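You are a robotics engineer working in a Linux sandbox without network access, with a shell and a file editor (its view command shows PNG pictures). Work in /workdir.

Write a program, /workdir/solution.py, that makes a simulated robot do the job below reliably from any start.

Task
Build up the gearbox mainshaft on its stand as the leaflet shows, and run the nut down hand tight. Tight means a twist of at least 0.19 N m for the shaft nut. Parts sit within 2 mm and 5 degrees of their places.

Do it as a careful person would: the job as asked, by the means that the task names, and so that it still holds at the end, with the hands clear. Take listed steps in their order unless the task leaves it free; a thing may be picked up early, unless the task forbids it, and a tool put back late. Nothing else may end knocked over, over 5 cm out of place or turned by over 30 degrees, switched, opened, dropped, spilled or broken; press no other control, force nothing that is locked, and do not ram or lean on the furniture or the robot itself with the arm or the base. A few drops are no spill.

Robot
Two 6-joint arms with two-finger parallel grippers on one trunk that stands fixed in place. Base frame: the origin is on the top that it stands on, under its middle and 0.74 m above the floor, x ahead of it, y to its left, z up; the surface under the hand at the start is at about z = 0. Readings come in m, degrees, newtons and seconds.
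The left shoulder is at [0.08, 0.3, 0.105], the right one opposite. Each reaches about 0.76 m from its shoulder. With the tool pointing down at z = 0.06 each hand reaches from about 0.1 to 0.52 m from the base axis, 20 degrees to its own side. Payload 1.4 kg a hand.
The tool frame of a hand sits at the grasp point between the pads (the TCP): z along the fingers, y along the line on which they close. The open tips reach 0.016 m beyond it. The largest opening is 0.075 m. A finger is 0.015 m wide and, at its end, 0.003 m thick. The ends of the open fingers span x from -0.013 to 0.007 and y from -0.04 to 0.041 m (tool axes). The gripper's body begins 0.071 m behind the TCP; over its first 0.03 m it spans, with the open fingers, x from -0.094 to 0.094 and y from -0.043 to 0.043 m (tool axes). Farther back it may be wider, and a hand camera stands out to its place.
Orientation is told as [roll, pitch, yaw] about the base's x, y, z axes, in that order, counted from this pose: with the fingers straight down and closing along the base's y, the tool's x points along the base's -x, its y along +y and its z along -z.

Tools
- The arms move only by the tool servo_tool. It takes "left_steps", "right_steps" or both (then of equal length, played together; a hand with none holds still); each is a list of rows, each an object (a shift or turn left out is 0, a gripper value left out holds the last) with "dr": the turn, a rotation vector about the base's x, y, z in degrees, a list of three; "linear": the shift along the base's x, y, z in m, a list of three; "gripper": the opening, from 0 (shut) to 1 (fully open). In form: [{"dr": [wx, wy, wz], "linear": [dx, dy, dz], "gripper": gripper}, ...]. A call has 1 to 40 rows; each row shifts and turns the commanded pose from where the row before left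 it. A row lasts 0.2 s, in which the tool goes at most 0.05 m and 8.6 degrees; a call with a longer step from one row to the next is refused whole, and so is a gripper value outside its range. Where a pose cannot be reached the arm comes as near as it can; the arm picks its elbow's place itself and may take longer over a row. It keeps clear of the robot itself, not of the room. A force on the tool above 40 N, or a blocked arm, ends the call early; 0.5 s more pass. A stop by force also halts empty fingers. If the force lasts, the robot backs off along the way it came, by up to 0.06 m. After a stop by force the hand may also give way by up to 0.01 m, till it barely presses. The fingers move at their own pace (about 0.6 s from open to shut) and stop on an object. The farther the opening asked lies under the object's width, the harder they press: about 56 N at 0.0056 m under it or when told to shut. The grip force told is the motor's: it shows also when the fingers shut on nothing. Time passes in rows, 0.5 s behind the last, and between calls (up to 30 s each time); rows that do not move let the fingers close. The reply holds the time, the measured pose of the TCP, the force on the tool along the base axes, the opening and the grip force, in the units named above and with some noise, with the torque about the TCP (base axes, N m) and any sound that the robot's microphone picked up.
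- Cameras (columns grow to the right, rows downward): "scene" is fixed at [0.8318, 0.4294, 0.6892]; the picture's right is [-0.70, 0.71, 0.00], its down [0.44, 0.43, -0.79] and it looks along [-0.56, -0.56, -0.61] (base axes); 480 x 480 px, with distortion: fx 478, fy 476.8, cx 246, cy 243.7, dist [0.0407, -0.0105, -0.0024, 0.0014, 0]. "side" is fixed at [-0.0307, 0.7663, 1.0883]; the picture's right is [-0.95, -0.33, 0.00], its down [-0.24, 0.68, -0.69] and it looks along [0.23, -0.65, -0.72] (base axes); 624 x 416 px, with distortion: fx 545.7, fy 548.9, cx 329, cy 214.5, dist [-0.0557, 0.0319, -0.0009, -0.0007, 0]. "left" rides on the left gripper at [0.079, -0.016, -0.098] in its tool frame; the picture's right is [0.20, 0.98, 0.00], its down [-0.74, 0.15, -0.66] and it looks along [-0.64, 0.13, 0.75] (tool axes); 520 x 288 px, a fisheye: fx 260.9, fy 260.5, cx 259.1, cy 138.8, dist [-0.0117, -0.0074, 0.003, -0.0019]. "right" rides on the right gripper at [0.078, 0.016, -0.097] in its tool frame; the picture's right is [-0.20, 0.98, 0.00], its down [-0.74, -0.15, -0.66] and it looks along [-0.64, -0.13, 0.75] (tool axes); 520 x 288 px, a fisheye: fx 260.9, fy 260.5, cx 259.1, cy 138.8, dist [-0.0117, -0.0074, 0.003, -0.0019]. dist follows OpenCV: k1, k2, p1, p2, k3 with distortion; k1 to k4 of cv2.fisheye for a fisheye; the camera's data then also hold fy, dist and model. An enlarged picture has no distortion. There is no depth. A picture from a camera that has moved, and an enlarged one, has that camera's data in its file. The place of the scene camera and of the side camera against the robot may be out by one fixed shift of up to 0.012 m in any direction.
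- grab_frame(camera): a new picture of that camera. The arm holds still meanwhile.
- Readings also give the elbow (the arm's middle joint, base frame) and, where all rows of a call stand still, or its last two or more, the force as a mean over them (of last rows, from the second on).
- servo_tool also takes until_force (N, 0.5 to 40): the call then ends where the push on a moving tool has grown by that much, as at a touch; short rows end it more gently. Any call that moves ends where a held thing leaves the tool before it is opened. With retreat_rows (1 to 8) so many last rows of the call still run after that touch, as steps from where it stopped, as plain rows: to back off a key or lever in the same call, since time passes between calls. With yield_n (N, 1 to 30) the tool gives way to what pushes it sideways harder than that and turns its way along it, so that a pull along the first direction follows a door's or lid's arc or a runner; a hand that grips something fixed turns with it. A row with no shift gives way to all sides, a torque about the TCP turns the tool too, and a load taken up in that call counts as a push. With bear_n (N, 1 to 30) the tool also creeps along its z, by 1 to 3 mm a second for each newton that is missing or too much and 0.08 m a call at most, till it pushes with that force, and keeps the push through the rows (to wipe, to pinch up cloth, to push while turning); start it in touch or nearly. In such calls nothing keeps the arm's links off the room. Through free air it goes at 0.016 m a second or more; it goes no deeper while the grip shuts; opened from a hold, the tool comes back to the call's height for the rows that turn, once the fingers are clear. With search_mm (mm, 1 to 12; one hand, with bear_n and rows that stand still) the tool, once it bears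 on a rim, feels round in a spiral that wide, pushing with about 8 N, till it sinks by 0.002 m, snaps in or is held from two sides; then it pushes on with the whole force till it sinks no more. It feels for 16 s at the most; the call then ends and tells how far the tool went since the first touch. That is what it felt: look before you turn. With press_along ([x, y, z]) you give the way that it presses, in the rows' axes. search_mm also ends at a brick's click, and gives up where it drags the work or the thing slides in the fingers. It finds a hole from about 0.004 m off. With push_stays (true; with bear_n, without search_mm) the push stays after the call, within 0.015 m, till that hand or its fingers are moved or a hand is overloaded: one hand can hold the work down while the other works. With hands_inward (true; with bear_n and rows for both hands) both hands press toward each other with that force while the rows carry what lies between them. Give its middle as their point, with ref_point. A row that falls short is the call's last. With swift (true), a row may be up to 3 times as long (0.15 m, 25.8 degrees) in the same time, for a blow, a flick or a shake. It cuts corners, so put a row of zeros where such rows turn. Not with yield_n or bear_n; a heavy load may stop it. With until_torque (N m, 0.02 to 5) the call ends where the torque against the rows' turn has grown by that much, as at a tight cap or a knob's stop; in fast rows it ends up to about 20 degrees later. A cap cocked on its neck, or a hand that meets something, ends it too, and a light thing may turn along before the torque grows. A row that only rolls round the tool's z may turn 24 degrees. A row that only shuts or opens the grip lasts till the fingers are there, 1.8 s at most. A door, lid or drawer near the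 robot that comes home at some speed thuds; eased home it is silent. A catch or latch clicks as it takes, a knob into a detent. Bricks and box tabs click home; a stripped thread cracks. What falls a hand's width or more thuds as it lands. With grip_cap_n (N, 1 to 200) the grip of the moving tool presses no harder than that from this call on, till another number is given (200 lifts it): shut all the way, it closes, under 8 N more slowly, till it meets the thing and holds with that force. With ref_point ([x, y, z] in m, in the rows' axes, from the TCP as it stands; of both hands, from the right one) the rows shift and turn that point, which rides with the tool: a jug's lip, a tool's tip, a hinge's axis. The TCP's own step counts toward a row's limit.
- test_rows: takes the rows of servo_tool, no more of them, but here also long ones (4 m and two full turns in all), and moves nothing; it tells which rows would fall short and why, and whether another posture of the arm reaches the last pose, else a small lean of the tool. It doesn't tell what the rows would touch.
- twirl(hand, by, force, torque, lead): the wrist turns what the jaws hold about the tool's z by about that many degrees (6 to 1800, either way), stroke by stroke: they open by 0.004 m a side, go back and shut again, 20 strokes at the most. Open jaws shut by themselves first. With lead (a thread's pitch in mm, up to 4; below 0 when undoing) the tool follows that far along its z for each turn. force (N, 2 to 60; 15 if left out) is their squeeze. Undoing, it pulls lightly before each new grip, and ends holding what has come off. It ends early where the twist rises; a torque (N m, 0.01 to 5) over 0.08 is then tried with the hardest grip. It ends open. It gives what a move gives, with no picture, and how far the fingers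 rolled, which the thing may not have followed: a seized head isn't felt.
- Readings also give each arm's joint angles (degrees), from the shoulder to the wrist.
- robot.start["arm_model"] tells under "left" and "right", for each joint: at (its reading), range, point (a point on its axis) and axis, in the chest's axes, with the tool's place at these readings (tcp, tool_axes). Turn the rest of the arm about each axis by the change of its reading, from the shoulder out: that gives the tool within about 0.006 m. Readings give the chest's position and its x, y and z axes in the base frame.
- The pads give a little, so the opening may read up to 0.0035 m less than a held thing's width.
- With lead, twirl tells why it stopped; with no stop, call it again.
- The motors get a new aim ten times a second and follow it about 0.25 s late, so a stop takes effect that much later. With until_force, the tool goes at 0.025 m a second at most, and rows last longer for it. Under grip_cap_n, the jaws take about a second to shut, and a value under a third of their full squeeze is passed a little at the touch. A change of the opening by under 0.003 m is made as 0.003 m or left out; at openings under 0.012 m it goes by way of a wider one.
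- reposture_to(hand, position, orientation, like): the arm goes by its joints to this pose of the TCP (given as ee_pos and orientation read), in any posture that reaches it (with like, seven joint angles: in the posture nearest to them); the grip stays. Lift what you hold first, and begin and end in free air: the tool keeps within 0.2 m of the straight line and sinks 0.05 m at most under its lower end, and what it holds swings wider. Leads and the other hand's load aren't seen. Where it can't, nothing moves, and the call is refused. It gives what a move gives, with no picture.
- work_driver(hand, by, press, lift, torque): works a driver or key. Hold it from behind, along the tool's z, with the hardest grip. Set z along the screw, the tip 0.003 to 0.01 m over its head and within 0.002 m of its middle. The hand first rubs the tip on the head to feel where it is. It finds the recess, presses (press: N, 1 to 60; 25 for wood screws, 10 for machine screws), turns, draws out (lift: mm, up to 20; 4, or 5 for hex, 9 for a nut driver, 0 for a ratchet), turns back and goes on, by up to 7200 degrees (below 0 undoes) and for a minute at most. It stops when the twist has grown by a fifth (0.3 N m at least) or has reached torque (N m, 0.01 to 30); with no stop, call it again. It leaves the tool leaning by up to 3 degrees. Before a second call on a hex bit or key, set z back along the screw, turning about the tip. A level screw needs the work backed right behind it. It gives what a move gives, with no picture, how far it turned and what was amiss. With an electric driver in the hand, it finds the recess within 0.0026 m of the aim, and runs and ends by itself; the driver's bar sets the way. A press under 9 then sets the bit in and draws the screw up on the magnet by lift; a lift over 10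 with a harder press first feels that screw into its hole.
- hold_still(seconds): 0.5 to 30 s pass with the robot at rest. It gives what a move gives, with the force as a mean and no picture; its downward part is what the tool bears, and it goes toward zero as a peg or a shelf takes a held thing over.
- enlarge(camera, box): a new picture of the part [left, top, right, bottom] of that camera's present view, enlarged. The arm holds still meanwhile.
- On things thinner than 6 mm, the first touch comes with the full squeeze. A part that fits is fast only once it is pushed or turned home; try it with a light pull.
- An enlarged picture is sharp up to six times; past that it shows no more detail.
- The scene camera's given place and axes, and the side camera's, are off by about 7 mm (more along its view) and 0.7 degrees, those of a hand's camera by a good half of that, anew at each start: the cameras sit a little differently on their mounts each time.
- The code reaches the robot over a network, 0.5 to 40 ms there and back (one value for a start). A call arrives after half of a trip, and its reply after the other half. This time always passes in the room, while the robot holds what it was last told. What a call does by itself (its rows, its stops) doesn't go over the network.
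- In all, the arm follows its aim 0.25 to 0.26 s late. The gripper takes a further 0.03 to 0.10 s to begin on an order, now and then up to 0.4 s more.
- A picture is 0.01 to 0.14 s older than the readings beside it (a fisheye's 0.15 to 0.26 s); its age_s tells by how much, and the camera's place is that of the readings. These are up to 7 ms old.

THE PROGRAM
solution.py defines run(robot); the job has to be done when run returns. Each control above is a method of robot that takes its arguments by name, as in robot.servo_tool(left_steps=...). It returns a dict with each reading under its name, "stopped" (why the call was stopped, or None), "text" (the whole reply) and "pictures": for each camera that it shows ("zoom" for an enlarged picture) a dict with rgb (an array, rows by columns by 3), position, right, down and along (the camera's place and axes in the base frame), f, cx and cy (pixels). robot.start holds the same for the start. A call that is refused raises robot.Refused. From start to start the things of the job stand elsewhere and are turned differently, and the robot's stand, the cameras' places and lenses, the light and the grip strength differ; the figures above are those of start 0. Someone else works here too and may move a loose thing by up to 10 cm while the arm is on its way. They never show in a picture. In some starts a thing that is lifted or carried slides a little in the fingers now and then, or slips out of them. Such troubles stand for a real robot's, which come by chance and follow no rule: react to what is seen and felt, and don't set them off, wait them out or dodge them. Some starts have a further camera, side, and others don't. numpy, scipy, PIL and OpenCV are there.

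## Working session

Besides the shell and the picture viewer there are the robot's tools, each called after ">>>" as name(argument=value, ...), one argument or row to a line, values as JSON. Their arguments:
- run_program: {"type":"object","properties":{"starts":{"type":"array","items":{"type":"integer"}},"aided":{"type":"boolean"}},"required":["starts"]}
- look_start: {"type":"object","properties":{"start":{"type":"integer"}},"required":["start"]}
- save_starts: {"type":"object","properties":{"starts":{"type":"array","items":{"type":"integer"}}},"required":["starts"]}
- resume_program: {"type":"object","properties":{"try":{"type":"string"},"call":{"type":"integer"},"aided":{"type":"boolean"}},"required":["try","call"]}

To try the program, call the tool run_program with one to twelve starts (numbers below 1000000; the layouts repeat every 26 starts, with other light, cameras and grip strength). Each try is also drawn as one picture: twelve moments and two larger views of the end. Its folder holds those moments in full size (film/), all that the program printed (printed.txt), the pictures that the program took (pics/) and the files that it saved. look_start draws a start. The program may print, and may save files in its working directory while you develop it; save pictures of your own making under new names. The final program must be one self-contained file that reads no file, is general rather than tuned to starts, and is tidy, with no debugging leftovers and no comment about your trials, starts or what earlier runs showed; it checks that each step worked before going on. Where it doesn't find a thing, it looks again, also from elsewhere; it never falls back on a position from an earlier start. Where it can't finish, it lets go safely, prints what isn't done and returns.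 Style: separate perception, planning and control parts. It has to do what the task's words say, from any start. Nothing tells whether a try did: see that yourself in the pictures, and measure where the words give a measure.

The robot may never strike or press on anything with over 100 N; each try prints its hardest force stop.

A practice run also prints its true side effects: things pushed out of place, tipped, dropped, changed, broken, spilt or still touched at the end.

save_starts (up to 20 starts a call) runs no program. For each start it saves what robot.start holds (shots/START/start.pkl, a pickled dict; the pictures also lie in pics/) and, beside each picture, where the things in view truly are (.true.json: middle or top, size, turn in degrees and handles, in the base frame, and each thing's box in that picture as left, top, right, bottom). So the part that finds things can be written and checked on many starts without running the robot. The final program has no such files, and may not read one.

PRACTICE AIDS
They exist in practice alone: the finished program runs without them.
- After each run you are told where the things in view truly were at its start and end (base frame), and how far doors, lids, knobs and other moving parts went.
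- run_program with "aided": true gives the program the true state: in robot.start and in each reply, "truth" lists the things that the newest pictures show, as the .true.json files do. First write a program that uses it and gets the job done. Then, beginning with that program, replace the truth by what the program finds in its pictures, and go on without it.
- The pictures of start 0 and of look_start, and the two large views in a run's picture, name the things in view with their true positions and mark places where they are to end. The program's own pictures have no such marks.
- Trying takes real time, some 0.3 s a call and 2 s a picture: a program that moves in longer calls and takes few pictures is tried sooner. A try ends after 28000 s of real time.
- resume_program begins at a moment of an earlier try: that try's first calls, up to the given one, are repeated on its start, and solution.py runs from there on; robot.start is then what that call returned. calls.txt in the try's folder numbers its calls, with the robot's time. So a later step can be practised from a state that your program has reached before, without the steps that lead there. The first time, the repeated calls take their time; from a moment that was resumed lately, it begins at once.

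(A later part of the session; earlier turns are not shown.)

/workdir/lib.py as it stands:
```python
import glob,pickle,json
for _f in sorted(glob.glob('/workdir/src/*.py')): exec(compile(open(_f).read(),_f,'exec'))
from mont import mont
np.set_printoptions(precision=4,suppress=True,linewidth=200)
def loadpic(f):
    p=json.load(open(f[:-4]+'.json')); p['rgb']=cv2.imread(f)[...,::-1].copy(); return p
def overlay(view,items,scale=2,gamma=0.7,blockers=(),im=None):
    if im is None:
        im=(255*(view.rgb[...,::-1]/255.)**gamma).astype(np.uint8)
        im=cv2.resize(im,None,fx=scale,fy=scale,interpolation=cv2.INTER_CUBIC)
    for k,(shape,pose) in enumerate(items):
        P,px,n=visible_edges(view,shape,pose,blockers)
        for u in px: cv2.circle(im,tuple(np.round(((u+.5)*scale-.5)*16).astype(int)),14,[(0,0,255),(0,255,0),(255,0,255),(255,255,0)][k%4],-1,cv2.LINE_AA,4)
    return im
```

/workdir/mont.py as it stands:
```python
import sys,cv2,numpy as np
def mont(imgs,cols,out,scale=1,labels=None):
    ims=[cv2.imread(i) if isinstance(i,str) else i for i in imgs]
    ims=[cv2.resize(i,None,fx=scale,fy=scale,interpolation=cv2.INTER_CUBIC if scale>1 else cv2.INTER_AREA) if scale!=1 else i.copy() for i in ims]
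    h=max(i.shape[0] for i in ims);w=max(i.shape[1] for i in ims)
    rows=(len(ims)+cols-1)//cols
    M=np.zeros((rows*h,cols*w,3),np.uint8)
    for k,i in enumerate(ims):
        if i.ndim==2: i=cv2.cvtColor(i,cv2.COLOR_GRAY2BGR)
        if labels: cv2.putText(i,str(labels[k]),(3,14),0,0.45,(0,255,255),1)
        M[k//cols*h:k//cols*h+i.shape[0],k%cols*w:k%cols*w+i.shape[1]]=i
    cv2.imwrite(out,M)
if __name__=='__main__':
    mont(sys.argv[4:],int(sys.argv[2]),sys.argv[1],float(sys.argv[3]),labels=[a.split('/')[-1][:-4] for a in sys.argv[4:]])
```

```bash
cd /workdir && cat src/j_arm.py src/h_room.py; cat x/debug.py x/inject.py
```

```text
# ======================================================================================
# Control: the arms
# ======================================================================================
OUT_OF_REACH = "out of reach"


class Rig:
    """The robot and its newest readings."""

    def __init__(self, robot):
        self.robot, self.reading = robot, robot.start

    def call(self, control, **arguments):
        try:
            reply = getattr(self.robot, control)(**arguments)
        except self.robot.Refused as refusal:
            raise Trouble(f"{control} was refused: {refusal}") from None
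        if "left_ee_pos" in reply:
            self.reading = reply
        return reply


def cheapest_step(scaled, error, sense):
    """The joint step that best removes a scaled error, moving few joints and reversing fewer."""
    best, weight = (np.inf, np.zeros(6)), np.linalg.norm(scaled, axis=0)
    for chosen in itertools.product((False, True), repeat=6):
        chosen, step = np.array(chosen), np.zeros(6)
        if chosen.any():
            A = scaled[:, chosen]
            step[chosen] = np.linalg.solve(A.T @ A + np.diag(0.01 * weight[chosen] ** 2), A.T @ error)
            jitter = np.where(np.sign(step) == sense, 0.07, 0.14) * weight * Arm.PLAY * chosen
            best = min(best, (((error - scaled @ step) ** 2).sum() + (jitter ** 2).sum(), step), key=lambda pair: pair[0])
    return best[1]


class Arm:
    """One arm, moved in its joints with the lead that their friction and sag ask for."""
    PLAY = np.array([0.42, 0.95, 1.08, 1.28, 1.18, 0.9]) * DEG
    SAG = np.array([0.0, 0.0, -0.35, 0.1, 0.0, 0.0]) * DEG

    def __init__(self, rig, hand, calibration):
        self.rig, self.hand, self.calibration = rig, hand, calibration
        self.command = self.read_pose
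        self.joints = inverse(hand, self.command)
        self.play, self.sag, self.sense = self.PLAY.copy(), self.SAG.copy(), np.zeros(6)
        self.opening = FULL_OPENING

    def read(self, name):
        return self.rig.reading[f"{self.hand}_{name}"]

    @property
    def read_pose(self):
        return Pose(self.read("ee_pos"), Rotation.from_euler("xyz", self.read("orientation"), degrees=True).as_matrix() @ FINGERS_DOWN)

    @property
    def pose(self):
        """Where the tool is believed truly to be."""
        return self.calibration.tool(self.hand, self.joints)

    @property
    def aim(self):
        return inverse(self.hand, self.command)

    @property
    def width(self):
        return self.read("width")

    def twist_about(self, point):
        """The torque on the tool about the upright line through a point of the tool."""
        return self.read("wrist_torque")[2] - np.cross(self.pose.R @ point, self.read("contact_force"))[2]

    def servo(self, rows, **options):
        reply = self.rig.call("servo_tool", **{f"{self.hand}_steps": rows}, **options)
        motors = inverse(self.hand, self.read_pose)
        self.joints = np.clip(self.joints, motors - Calibration.BACKLASH, motors + Calibration.BACKLASH)
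        return reply["stopped"] or (OUT_OF_REACH if OUT_OF_REACH in reply["text"] else None)

    def grip(self, opening):
        self.servo([{"gripper": float(np.clip(opening / FULL_OPENING, 0, 1))}, {"linear": [0, 0, 0]}])

    def open(self, opening=None):
        """Open the fingers so far, or as far as the last time; any push is taken off first."""
        self.relax()
        self.opening = opening or self.opening
        self.grip(self.opening)

    def relax(self):
        """Take the joints' aims back till they ask for no more than friction takes."""
        for _ in range(4):
            lead = self.aim - self.joints - self.sag
            if (abs(lead) < 1.6 * self.play).all():
                break
            self.run([self.joints + self.sag + np.clip(lead, -0.3 * self.play, 0.3 * self.play)], 0.5, rest=1)

    def rows(self, aims, pace):
        """Rows through these joint aims, and the commanded pose after each."""
        rows, poses, last = [], [self.command], self.aim
        for aim in aims:
            tools = link_frames(self.hand, between(last, aim))[0][:, 6]
            length = np.linalg.norm(np.diff(tools, axis=0), axis=1).max() * (len(tools) - 1)
            turning = np.linalg.norm(tool_jacobian(self.hand, (last + aim) / 2)[3:] @ (aim - last))
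            count = int(max(length / 0.04, turning / (6.5 * DEG), np.abs(aim - last).max() / (7 * DEG)) / pace) + 1
            for k in range(1, count + 1):
                poses.append(forward(self.hand, last + (aim - last) * k / count))
                step = poses[-1].minus(poses[-2])
                rows.append({"linear": step[:3].tolist(), "dr": (step[3:] / DEG).tolist()})
            last = aim
        return rows, poses[1:]

    def run(self, aims, pace=1.0, rest=0, check=False, **options):
        """Play joint aims; returns why the robot stopped, if it did."""
        aims = np.clip(aims, JOINT_RANGE[:, 0] + 0.3 * DEG, JOINT_RANGE[:, 1] - 0.3 * DEG)
        rows, poses = self.rows(aims, pace)
        rows, poses = rows + [{"linear": [0, 0, 0]}] * rest, poses + poses[-1:] * rest
        before = self.joints
        for first in range(0, len(rows), 40):
            some = rows[first:first + 40]
            if check and "fall short" in self.rig.call("test_rows", **{f"{self.hand}_steps": some})["text"]:
                raise Trouble(f"the {self.hand} arm cannot go that way")
            stop = self.servo(some, **options)
            self.command = self.read_pose if stop else poses[first + len(some) - 1]
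            if stop:
                return stop
        moved = self.joints - before
        self.sense = np.where(abs(moved) > 0.15 * DEG, np.sign(moved), self.sense)
        return None

    def learn_friction(self, moving, rate):
        """Update sag and play from how far the joints that just moved trail their aims."""
        miss = np.where(moving, self.aim - self.joints - self.sag - self.play * self.sense, 0)
        self.sag += rate * miss
        self.play = np.clip(self.play + 0.07 * miss * self.sense, 0.5 * self.PLAY, 1.8 * self.PLAY)

    def travel(self, way, pace=1.0):
        """Through free air along joint waypoints."""
        last = way[-1] - ([self.joints] + way)[-2]
        far = abs(last) > 2.5 * DEG
        stop = self.run(way[:-1] + [way[-1] + self.sag + np.where(far, 0.8, 0.5) * self.play * np.sign(last)], pace, rest=1, check=True)
        if stop:
            raise Trouble(f"the {self.hand} arm was stopped on its way ({stop})")
        self.sense = np.where(far, np.sign(last), self.sense)
        self.joints = np.where(far, inverse(self.hand, self.read_pose) - Calibration.BACKLASH * self.sense, self.joints)
        self.learn_friction(far, 0.4)

    def glide(self, poses, free=False, check=True, push=None, **options):
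        """Along closely spaced true poses, one a row, the first being where the tool should be now; push is a point of the
        tool and a force to be kept up there. Returns why it stopped, if it did."""
        path = [self.calibration.joints(self.hand, pose) for pose in poses]
        if min(map(joint_room, path)) < -2 * DEG:
            raise Trouble(f"the {self.hand} arm cannot reach so far")
        path = np.array(path)
        steps = np.diff(path, axis=0)
        drive = np.tanh(steps / (0.1 * np.abs(steps).max(1, keepdims=True) + 1e-9))
        aims = path + self.sag + self.play * np.vstack([0.8 * drive[0], drive])
        if push:
            aims += [joint_lead(self.hand, joints, *push) for joints in path]
        stop = self.run(aims, rest=1, check=check, **options)
        moving = (abs(drive[-1]) > 0.9) & (abs(path[-1] - path[0]) > DEG)
        if free and stop:
            raise Trouble(f"the {self.hand} hand was stopped ({stop})")
        if free:
            self.sense = np.where(moving, np.sign(drive[-1]), self.sense)
            self.learn_friction(moving, 0.4)
        return stop

    def line(self, goal, step=6 * MM, start=None, **options):
        """Straight to a true pose."""
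        start = start or self.pose
        change = goal.minus(start)
        count = int(max(np.linalg.norm(change[:3]), np.linalg.norm(change[3:]) * 0.1) / step) + 1
        return self.glide([start.moved(change * k / count) for k in range(count + 1)], **options)

    def bear(self, pose, point, force, way=(0, 0, 0)):
        """Push from a true pose at which the tool is held up, as hard as the robot's own body allows; way is the shift that
        the tool would make if it were free."""
        joints = self.calibration.joints(self.hand, pose)
        if joint_room(joints) < -2 * DEG:
            raise Trouble(f"the {self.hand} arm cannot reach so far")
        step = np.linalg.solve(tool_jacobian(self.hand, joints), np.r_[way, 0, 0, 0])
        drive = np.tanh(step / (0.25 * np.abs(step).max() + 1e-9))
        aims = joints + self.sag + step + self.play * drive + np.linspace(1, 0, 21)[:, None] * joint_lead(self.hand, joints, point, force)
        return self.run([aims[(self_gap(self.hand, aims, self.width) > 2 * MM).argmax()]], 0.5, rest=2, check=True)

    def withdraw(self, length=0.035):
        """Draw the hand back from where it is stuck or low, by the first way that the robot allows."""
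        tool = self.pose
        outward = heading(bearing(self.hand, tool.p))
        for way in (-tool.axis, UP, unit(UP + outward), unit(UP + np.cross(UP, outward)), unit(UP - np.cross(UP, outward))):
            joints = self.calibration.joints(self.hand, tool.shifted(way * length))
            with suppress(Trouble):
                if joint_room(joints) > 0:
                    return self.travel([joints])

    def settle(self, pose, point=(0, 0, 0), across=0.6 * MM, along=1.2 * MM, angle=0.6 * DEG, rounds=10):
        """Creep through free air until a point of the tool is this near to where it is at the true pose, and its axes within the angle."""
        goal = self.calibration.joints(self.hand, pose)
        if joint_room(goal) < -2 * DEG:
            raise Trouble(f"the {self.hand} arm cannot reach so far")
        jacobian = tool_jacobian(self.hand, goal)
        jacobian[:3] += np.cross(jacobian[3:].T, pose.R @ point).T
        scaled = jacobian / np.array([across, across, along, angle, angle, angle])[:, None]
        stuck = np.zeros(6)
        for k in range(rounds + 1):
            now = self.joints
            error = scaled @ (goal - now)
            good = max(np.linalg.norm(error[:3]), np.linalg.norm(error[3:])) < 1 + 0.15 * max(0, k - 4)
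            if good or k == rounds:
                return good
            step = cheapest_step(scaled, error, self.sense)
            sense = np.sign(step)
            onward = self.aim + 0.85 * step + sense * stuck
            back = now + self.sag + 0.8 * self.play * sense + 0.7 * step
            aim = np.where((sense == self.sense) | (sense * (back - onward) < 0), onward, back)
            stop = self.run([np.where(sense == 0, self.aim, aim)])
            if stop == OUT_OF_REACH:
                return False
            if stop:
                raise Trouble(f"the {self.hand} hand was stopped ({stop})")
            self.sense = np.where(sense == 0, self.sense, sense)
            moved = (self.joints - now) * sense
            stuck = np.where((sense != 0) & (moved < 0.3 * abs(step)), 0.1 * self.PLAY, 0)
            self.learn_friction((sense != 0) & (moved > 0.15 * DEG), 0.25)
# ======================================================================================
# Planning: the room and the ways through it
# ======================================================================================
class Room:
    """Obstacles: upright cylinders (x, y, radius, top), balls (x, y, z, radius) and convex blocks (planes)."""

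    def __init__(self, cylinders=(), balls=(), blocks=()):
        self.cylinders, self.balls, self.blocks = np.reshape(cylinders, (-1, 4)), np.reshape(balls, (-1, 4)), list(blocks)

    def distance(self, points):
        """From each point to the nearest obstacle, the bench aside."""
        p = points[..., None, :]
        aside = np.hypot(p[..., 0] - self.cylinders[:, 0], p[..., 1] - self.cylinders[:, 1]) - self.cylinders[:, 2]
        above = p[..., 2] - self.cylinders[:, 3]
        found = [np.hypot(np.maximum(aside, 0), np.maximum(above, 0)) + np.minimum(np.maximum(aside, above), 0),
                 np.linalg.norm(p - self.balls[:, :3], axis=-1) - self.balls[:, 3]]
        found += [(points @ planes[:, :3].T - planes[:, 3]).max(-1, keepdims=True) for planes in self.blocks]
        return np.concatenate(found, -1).min(-1, initial=1.0)

    def gaps(self, hand, joints, balls):
        """The gap between each ball of an arm and the room, for each set of joint angles."""
        points = place_balls(hand, joints, balls)
        return np.minimum(self.distance(points), points[..., 2] + 0.012 * (np.arange(len(balls)) < FINGER_BALLS)) - balls[:, 4]


def box_distance(points, middle, half, rounding):
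    """From points to a box with rounded edges; the box is given in mm."""
    outside = abs(points - np.array(middle) * MM) - np.array(half) * MM
    return np.linalg.norm(np.maximum(outside, 0), axis=-1) + np.minimum(outside.max(-1), 0) - rounding * MM


def trunk_distance(points):
    """From points to the arms' feet and to the mast between them, with the berth that the robot gives them."""
    x, y, z = np.moveaxis(points, -1, 0)
    return np.min([box_distance(np.stack([x, abs(y), z], -1), (59, 298, 24), (15, 81, 21), 30), box_distance(points, (0, 0, 0), (0, 0, 35), 56),
                   np.hypot((x - 0.043 + 0.395 * z) * 0.93, y) - 0.021], 0)


def self_gap(hand, joints, opening, load=()):
    """How much nearer the robot would let the hand come to its trunk and to its own arm, for each set of joint angles."""
    finger = [(4, 2, 5.4, 2.3), (-10.7, 0.4, 1, 6.4), (6.5, 7.7, -12.5, 0.2), (1.7, 12, -41, 7), (-4, 15, -66, 13.6), (-33, 4, -29, 11), (-71, 9, -67, 26)]
    side = MIRROR[hand][1]
    balls = [(6, x, s * (opening / 2 / MM + y), z, r) for x, y, z, r in finger for s in (1, -1)]
    balls += [(6, x, y, z, r) for x, z, r in ((-13, -80, 17), (-85, -103, 32)) for y in (-31, 31)]
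    balls = np.array(balls + [(6, -43, 0, -152, 52), (6, 80, 19.5 * side, -128, 19.4), (6, 69, 13 * side, -106, 11)]) * (1, MM, MM, MM, MM)
    balls = np.vstack([balls] + [(6, *ball) for ball in load])
    points, (origins, axes) = place_balls(hand, joints, balls), link_frames(hand, joints)
    waist, upper_arm = ((points - origins[..., None, k, :]) @ axes[..., k, :, :] for k in (0, 1))
    return (np.min([trunk_distance(points), box_distance(waist, (12, 0, 0), (16, 45, 27), 3.5),
                    box_distance(upper_arm, (13, 0, 127), (0, 1.6, 132), 36.3)], 0) - balls[:, 4]).min(-1)


MAST = [(-0.3 * z + 0.004, 0, z, 0.036) for z in np.arange(0.16, 0.6, 0.03)] + [(-0.12, 0, 0.67, 0.08)]


def block(pose, planes):
    """Planes (normal, offset) given in a thing's axes, in the base frame."""
    planes = np.array(planes, float)
    normals = planes[:, :3] @ pose.R.T
    return np.c_[normals, planes[:, 3] + normals @ pose.p]


def between(a, b, step=2 * DEG):
    return a + np.linspace(0, 1, int(np.abs(b - a).max() / step) + 2)[:, None] * (b - a)


def find_way(hand, start, goal, gap, margin, rng, tries=400):
    """Joint-space waypoints from start to goal; gap(joints) stays over the margin, or near the ends over what it is there."""
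    ends = np.array([start, goal])
    end_points, end_gaps = link_frames(hand, ends)[0][:, 6], gap(ends)

    def free(a, b):
        path = between(a, b)
        away = np.linalg.norm(link_frames(hand, path)[0][:, None, 6] - end_points, axis=-1)
        return (gap(path) >= np.minimum(margin, (end_gaps - 1.5 * MM + 0.25 * away).min(1))).all()

    def length(way):
        origins = link_frames(hand, np.array(way))[0][:, 6]
        return np.linalg.norm(np.diff(origins, axis=0), axis=1).sum() + 0.08 * np.abs(np.diff(way, axis=0)).max(1).sum()

    def raised(joints):
        tool = forward(hand, joints)
        inward = -heading(joints[0] * MIRROR[hand][1])
        for rise, back, lean in itertools.product((0.03, 0.06, 0.11, 0.17, 0.22), (0, 0.05, 0.11, -0.06), (0, 25 * DEG)):
            q = inverse(hand, tool.moved(np.r_[UP * rise + inward * back, np.cross(UP, inward) * lean]))
            if joint_room(q) > 3 * DEG:
                yield q

    if free(start, goal):
        return [start, goal]
    outs, ins = ([end] + [q for q in raised(end) if free(end, q)] for end in ends)
    for a, b in sorted(itertools.product(outs, ins), key=lambda pair: length([start, *pair, goal]))[:250]:
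        if free(a, b):
            return shortened([start, a, b, goal], free)
    trees = [[(q, [end, q]) for q in nodes] for end, nodes in zip(ends, (outs, ins))]
    for _ in range(tries):
        azimuth = rng.uniform(*np.sort(ends[:, 0]) + (-0.5, 0.5)) * MIRROR[hand][1]
        q = inverse(hand, Pose(arm_base(hand) + heading(azimuth) * rng.uniform(0.13, 0.42) + UP * rng.uniform(0.07, 0.3),
                               attitude(azimuth + rng.uniform(-1, 1), rng.uniform(0, 50 * DEG))))
        if joint_room(q) < 3 * DEG or gap(q) < margin:
            continue
        links = []
        for tree in trees:
            near = sorted(tree, key=lambda node: np.abs(node[0] - q).sum())[:4]
            links.append(next((way + [q] for node, way in near if free(node, q)), None))
            if links[-1]:
                tree.append((q, links[-1]))
        if all(links):
            return shortened(links[0] + links[1][::-1], free)
    return None


def shortened(way, free):
    kept, k = [way[0]], 0
    while k < len(way) - 1:
        k = next((j for j in range(len(way) - 1, k + 1, -1) if free(way[k], way[j])), k + 1)
        kept.append(way[k])
    return kept


import pickle,time,sys,builtins
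np.set_printoptions(precision=1,suppress=True,linewidth=200)
DBG=dict(n=0,f=None,save=True)
QUIET=open('trace.txt','w')
LOUD={'STOP','MSG'}
def say(*a):
    t='%5.0fs #%d'%(DBG['f'].rig.reading['t'] if DBG['f'] else 0,DBG['n']); builtins.print(t,*a,file=QUIET,flush=True)
    if a[0] in LOUD or str(a[0])[:3]=='!!!': builtins.print(t,*a)
def print(*a): say('MSG',*a)
_call=Rig.call
def call(self,control,**kw):
    DBG['n']+=1; r=_call(self,control,**kw)
    if control=='servo_tool' and (r['stopped'] or 'out of reach' in r['text']): say('STOP',r['stopped'],r['text'][:200].split('t:')[0].replace('\n',' '))
    if control=='test_rows' and 'fall short' in r['text']: say('SHORT',r['text'][:200].replace('\n',' '))
    if control=='servo_tool' and ('sound' in r['text'] or 'heard' in r['text']): say('SOUND',[l for l in r['text'].split('\n') if 'sound' in l or 'heard' in l])
    return r
Rig.call=call
_locate=locate
def locate(view,shape,prior,cov,blockers=(),spin_known=True):
    f=_locate(view,shape,prior,cov,blockers,spin_known)
    if DBG['save'] and sys._getframe(1).f_code.co_name not in ('<genexpr>','near','<dictcomp>','<listcomp>','identify','tumbled'):
        draw(view,shape,f,blockers)
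    DBG['fit']=f; return f
def draw(view,shape,f,blockers):
        if not hasattr(view,'dbg'): view.dbg=np.ascontiguousarray((255*(view.rgb[...,::-1]/255.)**.75).astype(np.uint8)); view.k=0; view.n=DBG['n']
        for u in visible_edges(view,shape,f.pose,blockers)[1]: cv2.circle(view.dbg,tuple(np.round(u*16).astype(int)),12,[(0,0,255),(0,255,0),(255,0,255)][view.k%3],-1,cv2.LINE_AA,4)
        view.k+=1; view.txt=getattr(view,'txt','%d'%view.n)+' %.2f'%f.score; im=view.dbg[::-1,::-1].copy(); cv2.putText(im,view.txt,(3,30),0,.6,(0,255,255),2)
        cv2.imwrite('o%04d.jpg'%view.n,im,[1,88])
def trace(cls,name,fmt,before=None):
    g=getattr(cls,name)
    def w(self,*a,**k):
        if before: say('>'+name,before(self,*a,**k))
        n=DBG['n']; r=g(self,*a,**k); t=fmt and fmt(self,r,DBG['n']-n,*a,**k)
        if t: say(name,t)
        return r
    setattr(cls,name,w)
def P6(d): return '%s mm %s deg'%(d[:3]/MM,d[3:]/DEG)
def PH(h): return '%s lean %.1f roll %.1f yaw %.1f'%(h.p/MM,np.arctan2(-h.axis[0],-h.axis[2])/DEG,np.arcsin(h.axis[1])/DEG,(h@Pose(R=FINGERS_DOWN)).yaw/DEG)
def PG(g): return g and '%s '%g.hand+' '.join('%s=%.1f'%(k,v/(1 if k=='cost' else MM if k in('opening','depth') else DEG)) for k,v in vars(g).items() if k!='hand' and v is not None)
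def PF(a): return 'F%s T%s w%.1f'%(np.array(a.read('contact_force')),np.round(a.read('wrist_torque'),2).tolist(),a.width/MM)
LOG=[]; CPS={}
_servo=Arm.servo
def servo(self,rows,**o):
    r=_servo(self,rows,**o)
    LOG.append(dict(n=DBG['n'],hand=self.hand,q=inverse(self.hand,self.read_pose),w=np.r_[self.read('contact_force'),self.read('wrist_torque')],width=self.width,rows=len(rows),stop=r,
      part=DBG['f'].part.kind.name if DBG['f'].part else None,sag=self.sag.copy(),play=self.play.copy(),aim=self.aim,by=sys._getframe(2).f_code.co_name,p=self.pose.p,R=self.pose.R,t=self.rig.reading['t']))
    return r
Arm.servo=servo
_run=Arm.run
def run_(self,*a,**k):
    r=_run(self,*a,**k); LOG[-1]['aim']=self.aim; LOG[-1]['by']=sys._getframe(1).f_code.co_name; return r
Arm.run=run_
def _enc(o):
    if isinstance(o,Pose): return ('Pose',o.p,o.R)
    if isinstance(o,Kind): return ('Kind',KINDS.index(o))
    if isinstance(o,Part): return ('Part',KINDS.index(o.kind))
    if isinstance(o,Grasp): return ('Grasp',vars(o))
    if isinstance(o,dict): return {_enc(k):_enc(v) for k,v in o.items()}
    if isinstance(o,list): return [_enc(v) for v in o]
    return o
def _dec(o,F):
    if isinstance(o,tuple) and len(o) and isinstance(o[0],str): return Pose(*o[1:]) if o[0]=='Pose' else KINDS[o[1]] if o[0]=='Kind' else Grasp(**o[1]) if o[0]=='Grasp' else F.bench.parts[KINDS[o[1]]]
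    if isinstance(o,dict): return {_dec(k,F):_dec(v,F) for k,v in o.items()}
    if isinstance(o,list): return [_dec(v,F) for v in o]
    return o
_SKIP=('rig','calibration','arms','eyes','bench','planner','parts','stack','lenses')
def _objs(F): return [F,F.calibration,F.eyes,F.bench,F.planner,*F.arms.values(),*F.bench.parts.values()]
def checkpoint(tag):
    F=DBG['f']
    CPS[DBG['n']]=pickle.dumps(dict(tag=tag,n=DBG['n'],objs=[_enc({k:v for k,v in vars(o).items() if k not in _SKIP}) for o in _objs(F)]))
def begin(robot):
    F=Builder(robot); DBG['f']=F
    if CP:
        import base64,zlib
        st=pickle.loads(zlib.decompress(base64.b64decode(CP))); DBG['n']=st['n']+2
        for o,d in zip(_objs(F),st['objs']): vars(o).update(_dec(d,F))
        for p in F.bench.parts.values():
            if p.fitted: p.seen=getattr(p,'seen',None) or Pose(UP*p.kind.seat); F.bench.fit(p)
        F.get_ready=lambda:None
    return F
def mark(*names):
    for name in names:
        def w(self,*a,_g=getattr(Builder,name),_n=name,**k): checkpoint(_n+' '+(a[0].kind.name if a and isinstance(a[0],Part) else '')); return _g(self,*a,**k)
        setattr(Builder,name,w)
def dump(): pickle.dump(LOG,open('log.pkl','wb')); pickle.dump(CPS,open('cp.pkl','wb')); pickle.dump(OBS,open('obs.pkl','wb'))
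_pos=Eyes.part_on_shaft
def pos(self,view,kind,stand,stack):
    r=_pos(self,view,kind,stand,stack); st=view.camera().inv@stand; draw(view,kind.shape,Fit(st@r[0],0,r[1],0),view.blockers+[(stack,st)]); return r
Eyes.part_on_shaft=pos
_held=Eyes.held_part
def held(self,view,hand,kind,hold,blockers=()):
    r=_held(self,view,hand,kind,hold,blockers); c=view.camera().inv
    draw(view,kind.shape,Fit(self.mounts[hand].inv@r[0],0,r[1],0),view.blockers+[(o,c@p) for o,p in blockers])
    say('held','%.2f'%r[1],PH(r[0]),'change',(r[0].p-hold.p)/MM,'%.1f deg'%(np.linalg.norm(swing(r[0].axis,hold.axis))/DEG),'w%.1f'%(self.arms[hand].width/MM)); return r
Eyes.held_part=held
_st=Eyes.stand
def st_(self,view,stack,blockers=()):
    b=self.calibration.stand(); c=view.camera(); r=_st(self,view,stack,blockers)
    d=(c@view.camera().inv@r[0]@Pose(UP*.12)).minus(b@Pose(UP*.12))
    say('stand','%.2f n=%d'%(r[1],DBG['fit'].count),'surprise',P6(d)); return r
Eyes.stand=st_
trace(Arm,'bear',lambda s,r,n,pose,point,force,*a,**k:'%.0fN %s %s'%(np.linalg.norm(force),P6((s.pose@Pose(point)).minus(pose@Pose(point))),PF(s)))
trace(Arm,'settle',lambda s,r,n,pose,point=(0,0,0),*a,**k:'%s n=%d %s'%(r,n,P6((s.pose@Pose(point)).minus(pose@Pose(point)))))
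trace(Arm,'relax',lambda s,r,n:n and 'n=%d %s'%(n,PF(s)))
trace(Arm,'withdraw',lambda s,r,n,*a:'n=%d'%n)
trace(Arm,'grip',lambda s,r,n,o,**k:'%.1f %s'%(o/MM,PF(s)))
trace(Eyes,'find_stand',lambda s,r,n,h,*a:'%s %s n=%d %s'%(h,r,n,s.calibration.stand().p/MM))
trace(Eyes,'loose_part',lambda s,r,n,v,k,p,d,*a:'%s %.2f %s off %s tilt %.1f'%(k.name,r[1],r[0].p/MM,(r[0].p-p.p)/MM,np.arccos(min(1,r[0].axis[2]))/DEG))
trace(Eyes,'askew_part',lambda s,r,n,v,k,p,d:'%s %.2f %s off %s axis %s low %.1f'%(k.name,r[1],k.middle(r[0])/MM,(k.middle(r[0])-k.middle(p))/MM,r[0].axis*100,k.shape.span(r[0])[0]/MM))
trace(Carrier,'put_down',None,lambda s,p,f:'%s facing %.0f lean %.0f -> %.0f'%(p/MM,f/DEG,s.lean/DEG,release_lean(s.part.kind,s.lean)/DEG))
trace(Worker,'visit',lambda s,r,n,h,p:'%s %s %s'%(h,r,p.p/MM))
trace(Scout,'note',lambda s,r,n,f:r and ' '.join('%s%s tilt %.0f %.2f%s'%(k.name,f[k].poses[k].p/MM,tilt_of(f[k].poses[k])/DEG,f[k].matches[k],'' if f[k].clear else '?') for k in r))
trace(Planner,'fetching',lambda s,r,n,p:'%s %s %s'%(p.pose.p/MM,PG(r[0]),r[1:] if r[1] is not None else ''))
trace(Fitter,'press',lambda s,r,n,st,f:'%.0fN at %.1f seat %.1f'%(f,s.height(st)/MM,s.part.kind.seat/MM))
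trace(Fitter,'lower',lambda s,r,n,st,h:'to %.1f short %.1f off %s %s'%(h/MM,(s.height(st)-h)/MM,st.inv((s.arm.pose@s.hold).p)[:2]/MM,PF(s.arm)))
trace(Fitter,'sight',lambda s,r,n,l:'%s tilt %s turn %.1f'%(r.inv((s.arm.pose@s.hold).p)/MM,(r.inv@s.arm.pose@s.hold).axis[:2]/DEG,s.mating_turn(r)/DEG))
trace(Fitter,'wriggle',lambda s,r,n,st:'n=%d h %.1f'%(n,s.height(st)/MM),lambda s,st:'h %.1f'%(s.height(st)/MM))
trace(Fitter,'come_over_shaft',None,lambda s,f:'%s facing %.0f swerve %.0f'%(s.hand,f/DEG,(f-bearing(s.hand,s.bench.stand.p))/DEG))
trace(Fitter,'see_fitted',lambda s,r,n,k:'%s %.2f dz %.1f xy %s tilt %.1f yaw %.1f'%(k.name,r[2],(r[1].p[2]-k.seat)/MM,r[1].p[:2]/MM,np.arccos(min(1,r[1].axis[2]))/DEG,r[1].yaw/DEG))
trace(Builder,'stroke',lambda s,r,n,st,h,last,lean:'h %.1f twist %.2f facing %.0f of %.0f'%(h/MM,r,facing_of(s.arm.pose)/DEG,last/DEG))
trace(Builder,'mount',None,lambda s,p:'=========== '+p.kind.name)
trace(Builder,'recover',None,lambda s,p:p.kind.name)
trace(Scout,'get_ready',lambda s,r,n:'stand %s yaw %.0f votes %.2f leaflet %s'%(s.bench.stand.p/MM,s.bench.stand.yaw/DEG,s.bench.spline_votes,s.bench.leaflet and s.bench.leaflet.p/MM))
OBS={}
_pic=Eyes.picture
def pic(self,hand,box=None):
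    v=_pic(self,hand,box); F=DBG['f']; a=self.arms[hand]; v.num=DBG['n']
    OBS[v.num]=dict(hand=hand,zoom=box is not None,joints=a.joints,width=a.width,mount=_enc(self.mounts[hand]),x=self.calibration.x.copy(),P=self.calibration.P.copy(),
        fitted=sum(p.fitted for p in F.bench.parts.values()),part=_enc(F.part),hold=_enc(F.hold),w=np.r_[a.read('contact_force'),a.read('wrist_torque')],sense=a.sense.copy(),calls=[],learn=[])
    return v
Eyes.picture=pic
def _arg(o):
    if isinstance(o,Shape): return next((('Shape',i) for i,k in enumerate(KINDS) if k.shape is o),('Stack',))
    if isinstance(o,(list,tuple)): return [_arg(v) for v in o]
    return _enc(o)
for _name in ('stand','held_part','loose_part','part_on_shaft'):
    def w(self,view,*a,_g=getattr(Eyes,_name),_n=_name):
        r=_g(self,view,*a); OBS[view.num]['calls'].append((_n,_arg(a),_arg(r))); return r
    setattr(Eyes,_name,w)
_learn=Eyes.learn
def learn(self,view,fit,place,doubt):
    OBS[view.num]['learn'].append(dict(pose=_enc(fit.pose),info=fit.information,score=fit.score,count=fit.count,stand=not doubt.any(),place=_enc(place(None)))); return _learn(self,view,fit,place,doubt)
Eyes.learn=learn
mark('mount','thread_on','recover')
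def run(robot):
    F=begin(robot)
    try: F.build()
    finally: dump(); builtins.print('cpu %.0f'%time.process_time())
INJ=dict(armed=None,rng=np.random.default_rng(int(abs(hash(time.time()))%2**31)),done={},p=1.0,most=1)
_rows=Arm.rows
def rows_(self,aims,pace):
    rows,poses=_rows(self,aims,pace)
    if INJ['armed'] is not None:
        k=min(INJ['armed'],len(rows)-1); rows[k]['gripper']=min(1.0,self.opening/FULL_OPENING); INJ['armed']=None
        return rows[:k+2],poses[:k+2]
    return rows,poses
Arm.rows=rows_
_cos=Fitter.come_over_shaft
def cos_(self,facing):
    kind=self.part.kind
    if INJ['done'].get(kind,0)<INJ['most']:
        INJ['done'][kind]=INJ['done'].get(kind,0)+1
        if INJ['rng'].random()<(1 if kind in (*CAGES,*RINGS,WASHER) else .2):
            way=self.planner.way(self.hand,on_shaft(Pose(R=attitude(facing,self.lean)),self.hold,self.bench.stand,SHAFT_TOP+0.014),load_balls(kind,self.hold))
            n=len(_rows(self.arm,way,0.6)[0]); INJ['armed']=int(INJ['rng'].integers(2,max(3,min(9,n-3))))
            self.arm.run(way,0.6); say('DROP',kind.name,self.arm.pose.p/MM)
            raise Trouble('injected drop')
    return _cos(self,facing)
Fitter.come_over_shaft=cos_
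LOUD.clear()
_print=print
def print(*a):
    _print(*a)
    if 'injected' not in a[0]: builtins.print('#%d'%DBG['n'],*a)
```

```bash
cd /workdir && cat t51.py obs.py fake.py ed.py; ls runs/030_start135 | head -30; ls runs/030_start135 | wc -l
```

```text
from fake import *
import time
rng=np.random.default_rng(1)
for s in range(0,26,2):
    B,PL=world(s); row=[]
    for kind,tilt in ((LARGE_CAGE,90),(SMALL_CAGE,90),(WASHER,14),(UPPER_RING,14),(LOWER_RING,180),(LARGE_GEAR,180),(SLEEVE,90)):
        part=B.parts[kind]; old=part.pose
        if old is None: continue
        if tilt==14:
            side=rng.choice([-1,1]); m=B.board((rng.uniform(-.1,.1),side*(.033+(kind.shape.radius-.008)),0)); up=B.board.yaw+side*np.pi/2
        else:
            for _ in range(100):
                m=old.p*(1,1,0)+(B.stand.p-old.p)*(1,1,0)*rng.uniform(0,.6)+np.r_[rng.normal(0,.03,2),0]
                if B.room(without=part).distance(m+UP*.003)>kind.shape.radius+.003 and trunk_distance(m)>.03: break
            up=rng.uniform(0,7)
        P=Pose(R=turn(UP*up)@turn((0,(tilt-.1)*DEG,0))); P=P.shifted(m-kind.middle(P)*(1,1,0)-UP*kind.shape.span(P)[0]); part.lies_at(P,.005)
        t=time.time()
        try:
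            g,pl,f=PL.fetching(part); h=righted_hold(kind,taking_pose(kind,P,g).inv@P); tool=release_pose(g.hand,kind,h,pl,f)
            row.append('%s %s l%.0f>%.0f/%.0f d%.0f c%.1f z%.0f %.0fs'%(kind.name[:7],g.hand[0],g.lean/DEG,release_lean(kind,lean_of(h))/DEG,lean_of(h)/DEG,g.depth/MM,g.cost,kind.shape.span(tool@h)[0]/MM,time.time()-t))
        except Trouble: row.append('%s NONE %s %.0fs'%(kind.name[:7],np.round(m[:2],2),time.time()-t))
        part.lies_at(old,.005)
    print(s,' | '.join(row))
from lib import *
def dec(o):
    if isinstance(o,tuple) and len(o) and isinstance(o[0],str):
        if o[0]=='Pose': return Pose(*o[1:])
        if o[0] in('Kind','Part'): return KINDS[o[1]]
        if o[0]=='Shape': return KINDS[o[1]].shape
        return None
    if isinstance(o,(list,tuple)): return [dec(v) for v in o]
    return o
def load(run):
    O=pickle.load(open(f'/workdir/runs/{run}/obs.pkl','rb'))
    fs=sorted(glob.glob(f'/workdir/runs/{run}/pics/*.png'),key=lambda f:int(f.split('/')[-1].split('_')[0]))[-len(O):]
    for o,f in zip(O.values(),fs): o['file']=f; assert ('zoom' in f)==o['zoom']
    return O
def setup(run,n,o):
    C=Calibration(); C.x=o['x'].copy(); C.P=o['P'].copy(); E=Eyes.__new__(Eyes); E.calibration=C; m=dec(o['mount']); h=o['hand']; E.mounts={h:m}; E.held_matches={}
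    f=o['file']
    v=View(loadpic(f),lambda x=None:C.tool(h,o['joints'],x)@m,[(finger_shape(o['width']),m.inv)])
    return E,v
from lib import *
from common import truth,start
ST=pickle.load(open('/workdir/stands.pkl','rb')); ST[23]=np.array([.30,0,0]); ST[22]=np.array([.30,-.1,0])
NM={'synchro ring down':LOWER_RING,'synchro ring up':UPPER_RING,**{k.name:k for k in KINDS}}
class FA:
    def __init__(s,hand): s.hand=hand; s.pose=raised_pose(hand,0); s.width=.075
def world(s):
    C=Calibration(); C.guess_stand(Pose(ST[s%26],turn(UP*(45*DEG if s%26==15 else 0)))); B=Bench(C); B.stand_found=True; B.unseen=0
    T={}
    for q in (s%26+26,s%26):
        if q<40: T.update(truth(q))
    for n,t in T.items():
        P=Pose((*t['centre'][:2],0),turn(UP*t['yaw']*DEG))
        if n in NM: B.parts[NM[n]].lies_at(P.shifted(UP*NM[n].rest),.005)
        elif n=='leaflet': B.leaflet=P
        elif n=='parts board': B.board=P
    PL=Planner(B,{h:FA(h) for h in HANDS}); PL.choose_parking()
    for h in HANDS: PL.arms[h].pose=PL.parking[h]
    return B,PL
def ed(f,*pairs):
    f='/workdir/'+f; s=open(f).read()
    for a,b in zip(pairs[::2],pairs[1::2]):
        if isinstance(a,tuple):
            i=s.index(a[0]); j=s.index(a[1],i) if a[1] else len(s); s=s[:i]+b+s[j:]
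        else:
            assert s.count(a)==1,(s.count(a),a); s=s.replace(a,b)
    open(f,'w').write(s)
calls.txt
cp.pkl
film
film.png
log.pkl
o0003.jpg
o0009.jpg
o0018.jpg
o0024.jpg
o0025.jpg
o0030.jpg
o0033.jpg
o0036.jpg
o0041.jpg
o0044.jpg
o0047.jpg
o0087.jpg
o0090.jpg
o0107.jpg
o0126.jpg
o0129.jpg
o0140.jpg
o0143.jpg
o0157.jpg
o0172.jpg
o0177.jpg
o0192.jpg
o0195.jpg
o0207.jpg
o0275.jpg
99
```

```bash
cd /workdir; for s in 135 139 148; do echo == $s; grep -n "DROP\|MSG\|note\|askew\|fetching\|get_ready" runs/030_start$s/trace.txt | tail -14 | cut -c1-220; python3 build.py x/debug.py 030_start$s: | tail -1 | cut -c1-900; done; cat lib.py
```

```text
== 135
308:  846s #732 note upper synchro ring[179.5 -90.3   0. ] tilt 0 0.58
309:  846s #732 fetching [179.5 -90.3   0. ] right facing=20.3 lean=25.0 cost=0.1 opening=64.7 
339:  901s #786 fetching [ 156.6 -275.     0. ] right facing=-20.5 lean=-10.0 cost=3.6 opening=43.1 (array([ 0.3, -0.3,  0. ]), np.float64(-0.12435499454676038))
352:  935s #819 fetching [ 299.2 -329.7    0. ] right facing=-7.1 lean=25.0 cost=0.0 opening=43.1 
361:  952s #839 DROP small needle bearing [ 305.4 -239.2  199.3]
362:  952s #839 MSG injected drop; trying again
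379: 1029s #889 note small needle bearing[ 118.5 -336.5   12.5] tilt 89 0.48
380: 1029s #889 MSG the small needle bearing cannot be reached; trying again
385: 1045s #898 MSG the small needle bearing cannot be reached; trying again
390: 1054s #907 MSG the small needle bearing cannot be reached; trying again
395: 1062s #916 MSG the small needle bearing cannot be reached; trying again
400: 1071s #925 MSG the small needle bearing cannot be reached; trying again
405: 1079s #934 MSG the small needle bearing cannot be reached; trying again
410: 1089s #943 MSG Stopped: the small needle bearing could not be fitted. Not fitted: small needle bearing, small gear, spacer, ball bearing, shaft nut.
{82: 'mount thrust washer', 107: 'thread_on ', 108: 'recover thrust washer', 140: 'thread_on ', 172: 'mount large needle bearing', 177: 'recover large needle bearing', 207: 'thread_on ', 208: 'recover large needle bearing', 320: 'thread_on ', 377: 'mount large gear', 404: 'thread_on ', 437: 'mount lower synchro ring', 459: 'thread_on ', 460: 'recover lower synchro ring', 550: 'thread_on ', 577: 'mount synchro hub', 599: 'thread_on ', 641: 'mount selector sleeve', 666: 'thread_on ', 703: 'mount upper synchro ring', 725: 'thread_on ', 726: 'recover upper synchro ring', 753: 'thread_on ', 786: 'mount small needle bearing', 838: 'thread_on ', 839: 'recover small needle bearing', 889: 'recover small needle bearing', 898: 'recover small needle bearing', 907: 'recover small needle bearing', 916: 'recover small needle bearing', 925: 'recover small needle bearing', 934: 'recover small needle bear
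== 139
313:  809s #729 MSG injected drop; trying again
317:  812s #737 note upper synchro ring[196.4  12.5   0. ] tilt 0 0.57
318:  812s #737 fetching [196.4  12.5   0. ] right facing=6.4 lean=25.0 cost=0.4 opening=64.7 
352:  873s #787 fetching [401.9 -57.    0. ] right facing=-4.6 lean=25.0 cost=0.6 opening=43.1 
361:  898s #813 DROP small needle bearing [367.1 -81.6 212.4]
362:  898s #813 MSG injected drop; trying again
369:  923s #835 note small needle bearing[438.4 -22.   12.3] tilt 90 0.49
370:  923s #835 MSG the small needle bearing cannot be reached; trying again
373:  934s #836 MSG the small needle bearing cannot be reached; trying again
376:  935s #837 MSG the small needle bearing cannot be reached; trying again
379:  936s #838 MSG the small needle bearing cannot be reached; trying again
382:  938s #839 MSG the small needle bearing cannot be reached; trying again
385:  939s #840 MSG the small needle bearing cannot be reached; trying again
388:  941s #841 MSG Stopped: the small needle bearing could not be fitted. Not fitted: small needle bearing, small gear, spacer, ball bearing, shaft nut.
{119: 'mount thrust washer', 142: 'thread_on ', 143: 'recover thrust washer', 173: 'thread_on ', 202: 'mount large needle bearing', 218: 'thread_on ', 219: 'recover large needle bearing', 253: 'recover large needle bearing', 337: 'thread_on ', 398: 'mount large gear', 426: 'recover large gear', 457: 'thread_on ', 493: 'mount lower synchro ring', 514: 'thread_on ', 515: 'recover lower synchro ring', 551: 'thread_on ', 580: 'mount synchro hub', 596: 'thread_on ', 631: 'mount selector sleeve', 657: 'thread_on ', 699: 'mount upper synchro ring', 728: 'thread_on ', 729: 'recover upper synchro ring', 754: 'thread_on ', 787: 'mount small needle bearing', 812: 'thread_on ', 813: 'recover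 small needle bearing', 835: 'recover small needle bearing', 836: 'recover small needle bearing', 837: 'recover small needle bearing', 838: 'recover small needle bearing', 839: 'recover small needle bearing', 840
== 148
37:  147s #117 MSG injected drop; trying again
42:  151s #125 note thrust washer[200.2  48.4   0. ] tilt 0 0.78
43:  151s #125 fetching [200.2  48.4   0. ] right facing=8.1 lean=30.0 cost=0.6 opening=58.0 
66:  212s #179 fetching [ 425.5 -112.3    0. ] right facing=-2.8 lean=30.0 cost=0.5 opening=47.1 
74:  233s #200 DROP large needle bearing [458.6 -89.8 100.3]
75:  233s #200 MSG injected drop; trying again
79:  237s #205 note large needle bearing[498.5 -74.3  15.2] tilt 90 0.54
80:  237s #205 MSG the large needle bearing cannot be reached; trying again
83:  243s #206 MSG the large needle bearing cannot be reached; trying again
86:  245s #207 MSG the large needle bearing cannot be reached; trying again
89:  247s #208 MSG the large needle bearing cannot be reached; trying again
92:  249s #209 MSG the large needle bearing cannot be reached; trying again
95:  251s #210 MSG the large needle bearing cannot be reached; trying again
98:  253s #211 MSG Stopped: the large needle bearing could not be fitted. Not fitted: large needle bearing, large gear, lower synchro ring, synchro hub, selector sleeve, upper synchro ring, small needle bearing, small ge
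{93: 'mount thrust washer', 116: 'thread_on ', 117: 'recover thrust washer', 148: 'thread_on ', 179: 'mount large needle bearing', 199: 'thread_on ', 200: 'recover large needle bearing', 205: 'recover large needle bearing', 206: 'recover large needle bearing', 207: 'recover large needle bearing', 208: 'recover large needle bearing', 209: 'recover large needle bearing', 210: 'recover large needle bearing'}
import glob,pickle,json
for _f in sorted(glob.glob('/workdir/src/*.py')): exec(compile(open(_f).read(),_f,'exec'))
from mont import mont
np.set_printoptions(precision=4,suppress=True,linewidth=200)
def loadpic(f):
    p=json.load(open(f[:-4]+'.json')); p['rgb']=cv2.imread(f)[...,::-1].copy(); return p
def overlay(view,items,scale=2,gamma=0.7,blockers=(),im=None):
    if im is None:
        im=(255*(view.rgb[...,::-1]/255.)**gamma).astype(np.uint8)
        im=cv2.resize(im,None,fx=scale,fy=scale,interpolation=cv2.INTER_CUBIC)
    for k,(shape,pose) in enumerate(items):
        P,px,n=visible_edges(view,shape,pose,blockers)
        for u in px: cv2.circle(im,tuple(np.round(((u+.5)*scale-.5)*16).astype(int)),14,[(0,0,255),(0,255,0),(255,0,255),(255,255,0)][k%4],-1,cv2.LINE_AA,4)
    return im
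```

```bash
cd /workdir && cat src/b_kin.py
```

```text
# ======================================================================================
# The robot's build
# ======================================================================================
JOINT_RANGE = np.array([[-148, 173], [-88, 118], [2, 175], [-88, 88], [2, 178], [-118, 118]]) * DEG
JOINT_AXES = (2, 1, 1, 1, 0, 1)
JOINT_STEPS = np.array([[0.06, -0.3, 0.105], [0.02, 0, 0], [0, 0, 0.264], [-0.06, 0, 0.245], [0, 0, 0.074], [0, 0, 0]])
TOOL_ON_WRIST = Pose([0.044, 0.1663, 0], [[1, 0, 0], [0, 0, 1], [0, -1, 0]])
FINGERS_DOWN = np.diag([-1.0, 1.0, -1.0])
MIRROR = {"right": np.ones(3), "left": np.array([1.0, -1.0, 1.0])}
JOINT_STIFFNESS = np.array([80, 80, 80, 10, 10, 10.0])
FULL_OPENING = 0.075
FINGER_BALLS = 14


def link_frames(hand, joints):
    """Origins (..., 7, 3) and axes (..., 7, 3, 3) of the six links and the tool."""
    joints = np.asarray(joints, float)
    R, p = np.broadcast_to(np.eye(3), joints.shape[:-1] + (3, 3)), 0
    origins, axes = [], []
    for k, (axis, step) in enumerate(zip(JOINT_AXES, JOINT_STEPS)):
        p = p + R @ step
        i, j = (axis + 1) % 3, (axis + 2) % 3
        local = np.zeros(R.shape)
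        local[..., axis, axis] = 1
        local[..., i, i] = local[..., j, j] = np.cos(joints[..., k])
        local[..., j, i] = np.sin(joints[..., k])
        local[..., i, j] = -local[..., j, i]
        R = R @ local
        origins.append(p)
        axes.append(R)
    flip = MIRROR[hand]
    return (np.stack(origins + [p + R @ TOOL_ON_WRIST.p], -2) * flip,
            np.stack(axes + [R @ TOOL_ON_WRIST.R], -3) * np.outer(flip, flip))


def forward(hand, joints):
    origins, axes = link_frames(hand, joints)
    return Pose(origins[6], axes[6])


def inverse(hand, tool):
    """The joint angles for a tool pose, or None beyond the arm's length."""
    flip = MIRROR[hand]
    wrist = Pose(tool.p * flip, tool.R * np.outer(flip, flip)) @ TOOL_ON_WRIST.inv
    reach = wrist.p - JOINT_STEPS[0]
    waist = np.arctan2(reach[1], reach[0])
    Q = turn(-waist * UP) @ wrist.R
    pitch = np.arctan2(Q[0, 1], Q[2, 1])
    x = np.hypot(reach[0], reach[1]) - JOINT_STEPS[1, 0] - JOINT_STEPS[4, 2] * np.sin(pitch)
    z = reach[2] - JOINT_STEPS[4, 2] * np.cos(pitch)
    upper, lower = np.linalg.norm(JOINT_STEPS[2:4], axis=1)
    cosine = (x * x + z * z - upper ** 2 - lower ** 2) / (2 * upper * lower)
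    if abs(cosine) > 1:
        return None
    bend = np.arccos(cosine)
    shoulder = np.arctan2(x, z) - np.arctan2(lower * np.sin(bend), upper + lower * cosine)
    elbow = bend - np.arctan2(JOINT_STEPS[3, 0], JOINT_STEPS[3, 2])
    return np.array([waist, shoulder, elbow, wrap(pitch - shoulder - elbow), np.arccos(np.clip(Q[1, 1], -1, 1)),
                     np.arctan2(Q[1, 0], -Q[1, 2])])


def joint_room(joints):
    """How far the joints are from their stops, and the elbow from being stretched."""
    if joints is None:
        return -np.pi
    return min((joints - JOINT_RANGE[:, 0]).min(), (JOINT_RANGE[:, 1] - joints).min(), joints[2] - 30 * DEG)


def tool_jacobian(hand, joints):
    origins, axes = link_frames(hand, joints)
    spin = np.array([axes[k][:, axis] * MIRROR[hand][axis] for k, axis in enumerate(JOINT_AXES)]) * MIRROR[hand][1]
    return np.hstack([np.cross(spin, origins[6] - origins[:6]), spin]).T


def joint_lead(hand, joints, point, force):
    """How far the soft joints' aims must lie beyond them for this force at a point of the tool."""
    return tool_jacobian(hand, joints).T @ np.r_[force, np.cross(forward(hand, joints).R @ point, force)] / JOINT_STIFFNESS


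def arm_base(hand):
    return JOINT_STEPS[0] * MIRROR[hand] * (1, 1, 0)


def bearing(hand, point):
    way = point - arm_base(hand)
    return np.arctan2(way[1], way[0])


def attitude(facing, lean):
    """Tool axes with level jaws, the fingers leaning from straight down toward the facing direction."""
    return turn(UP * facing) @ turn([0, -lean, 0]) @ FINGERS_DOWN


def facing_of(tool):
    return np.arctan2(-tool.R[0, 1], tool.R[1, 1])


def camera_mount(hand):
    """Where the hand's camera should sit, in the tool's axes."""
    s = MIRROR[hand][1]
    axes = np.array([[-s * 0.2030, 0.9792, 0], [-0.7378, -s * 0.1530, -0.6574], [-0.6438, -s * 0.1335, 0.7535]]).T
    return Pose([0.0786, s * 0.01635, -0.0985], Rotation.from_matrix(axes).as_matrix())


def body_balls(hand, opening, load=()):
    """Balls (link, x, y, z, radius) that enclose an arm, its hand and what the hand holds."""
    side, half = MIRROR[hand][1], opening / 2 / MM
    finger = [(2, 2, 10, 5), (-4, 2, 9, 5), (-4, 3, -2, 10), (-12, 6, -20, 17), (-8, 11, -46, 17), (-38, 9, -44, 18), (-70, 9, -56, 19)]
    balls = [(6, x, s * (half + y), z, r) for x, y, z, r in finger for s in (1, -1)]
    balls += [(6, x, y, -88, 25) for x in (-24, -66) for y in (-24, 24)]
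    balls += [(6, -44, 0, -130, 42), (6, 87, 17 * side, -111, 22), (6, 55, 13 * side, -120, 13), (6, 25, 9 * side, -124, 13)]
    balls += [(4, 0, 0, 0, 44), (3, -60, 0, 74, 46), (3, -10, 0, 10, 50)]
    balls += [(2, -60, 0, z, 38) for z in (60, 120, 180)] + [(2, 0, 0, 0, 56)] + [(1, 0, 0, z, 42) for z in (130, 200)]
    return np.vstack([np.array(balls, float) * (1, MM, MM, MM, MM)] + [(6, *ball) for ball in load])


def place_balls(hand, joints, balls):
    origins, axes = link_frames(hand, joints)
    link = balls[:, 0].astype(int)
    return origins[..., link, :] + np.einsum("...kij,kj->...ki", axes[..., link, :, :], balls[:, 1:4])
```

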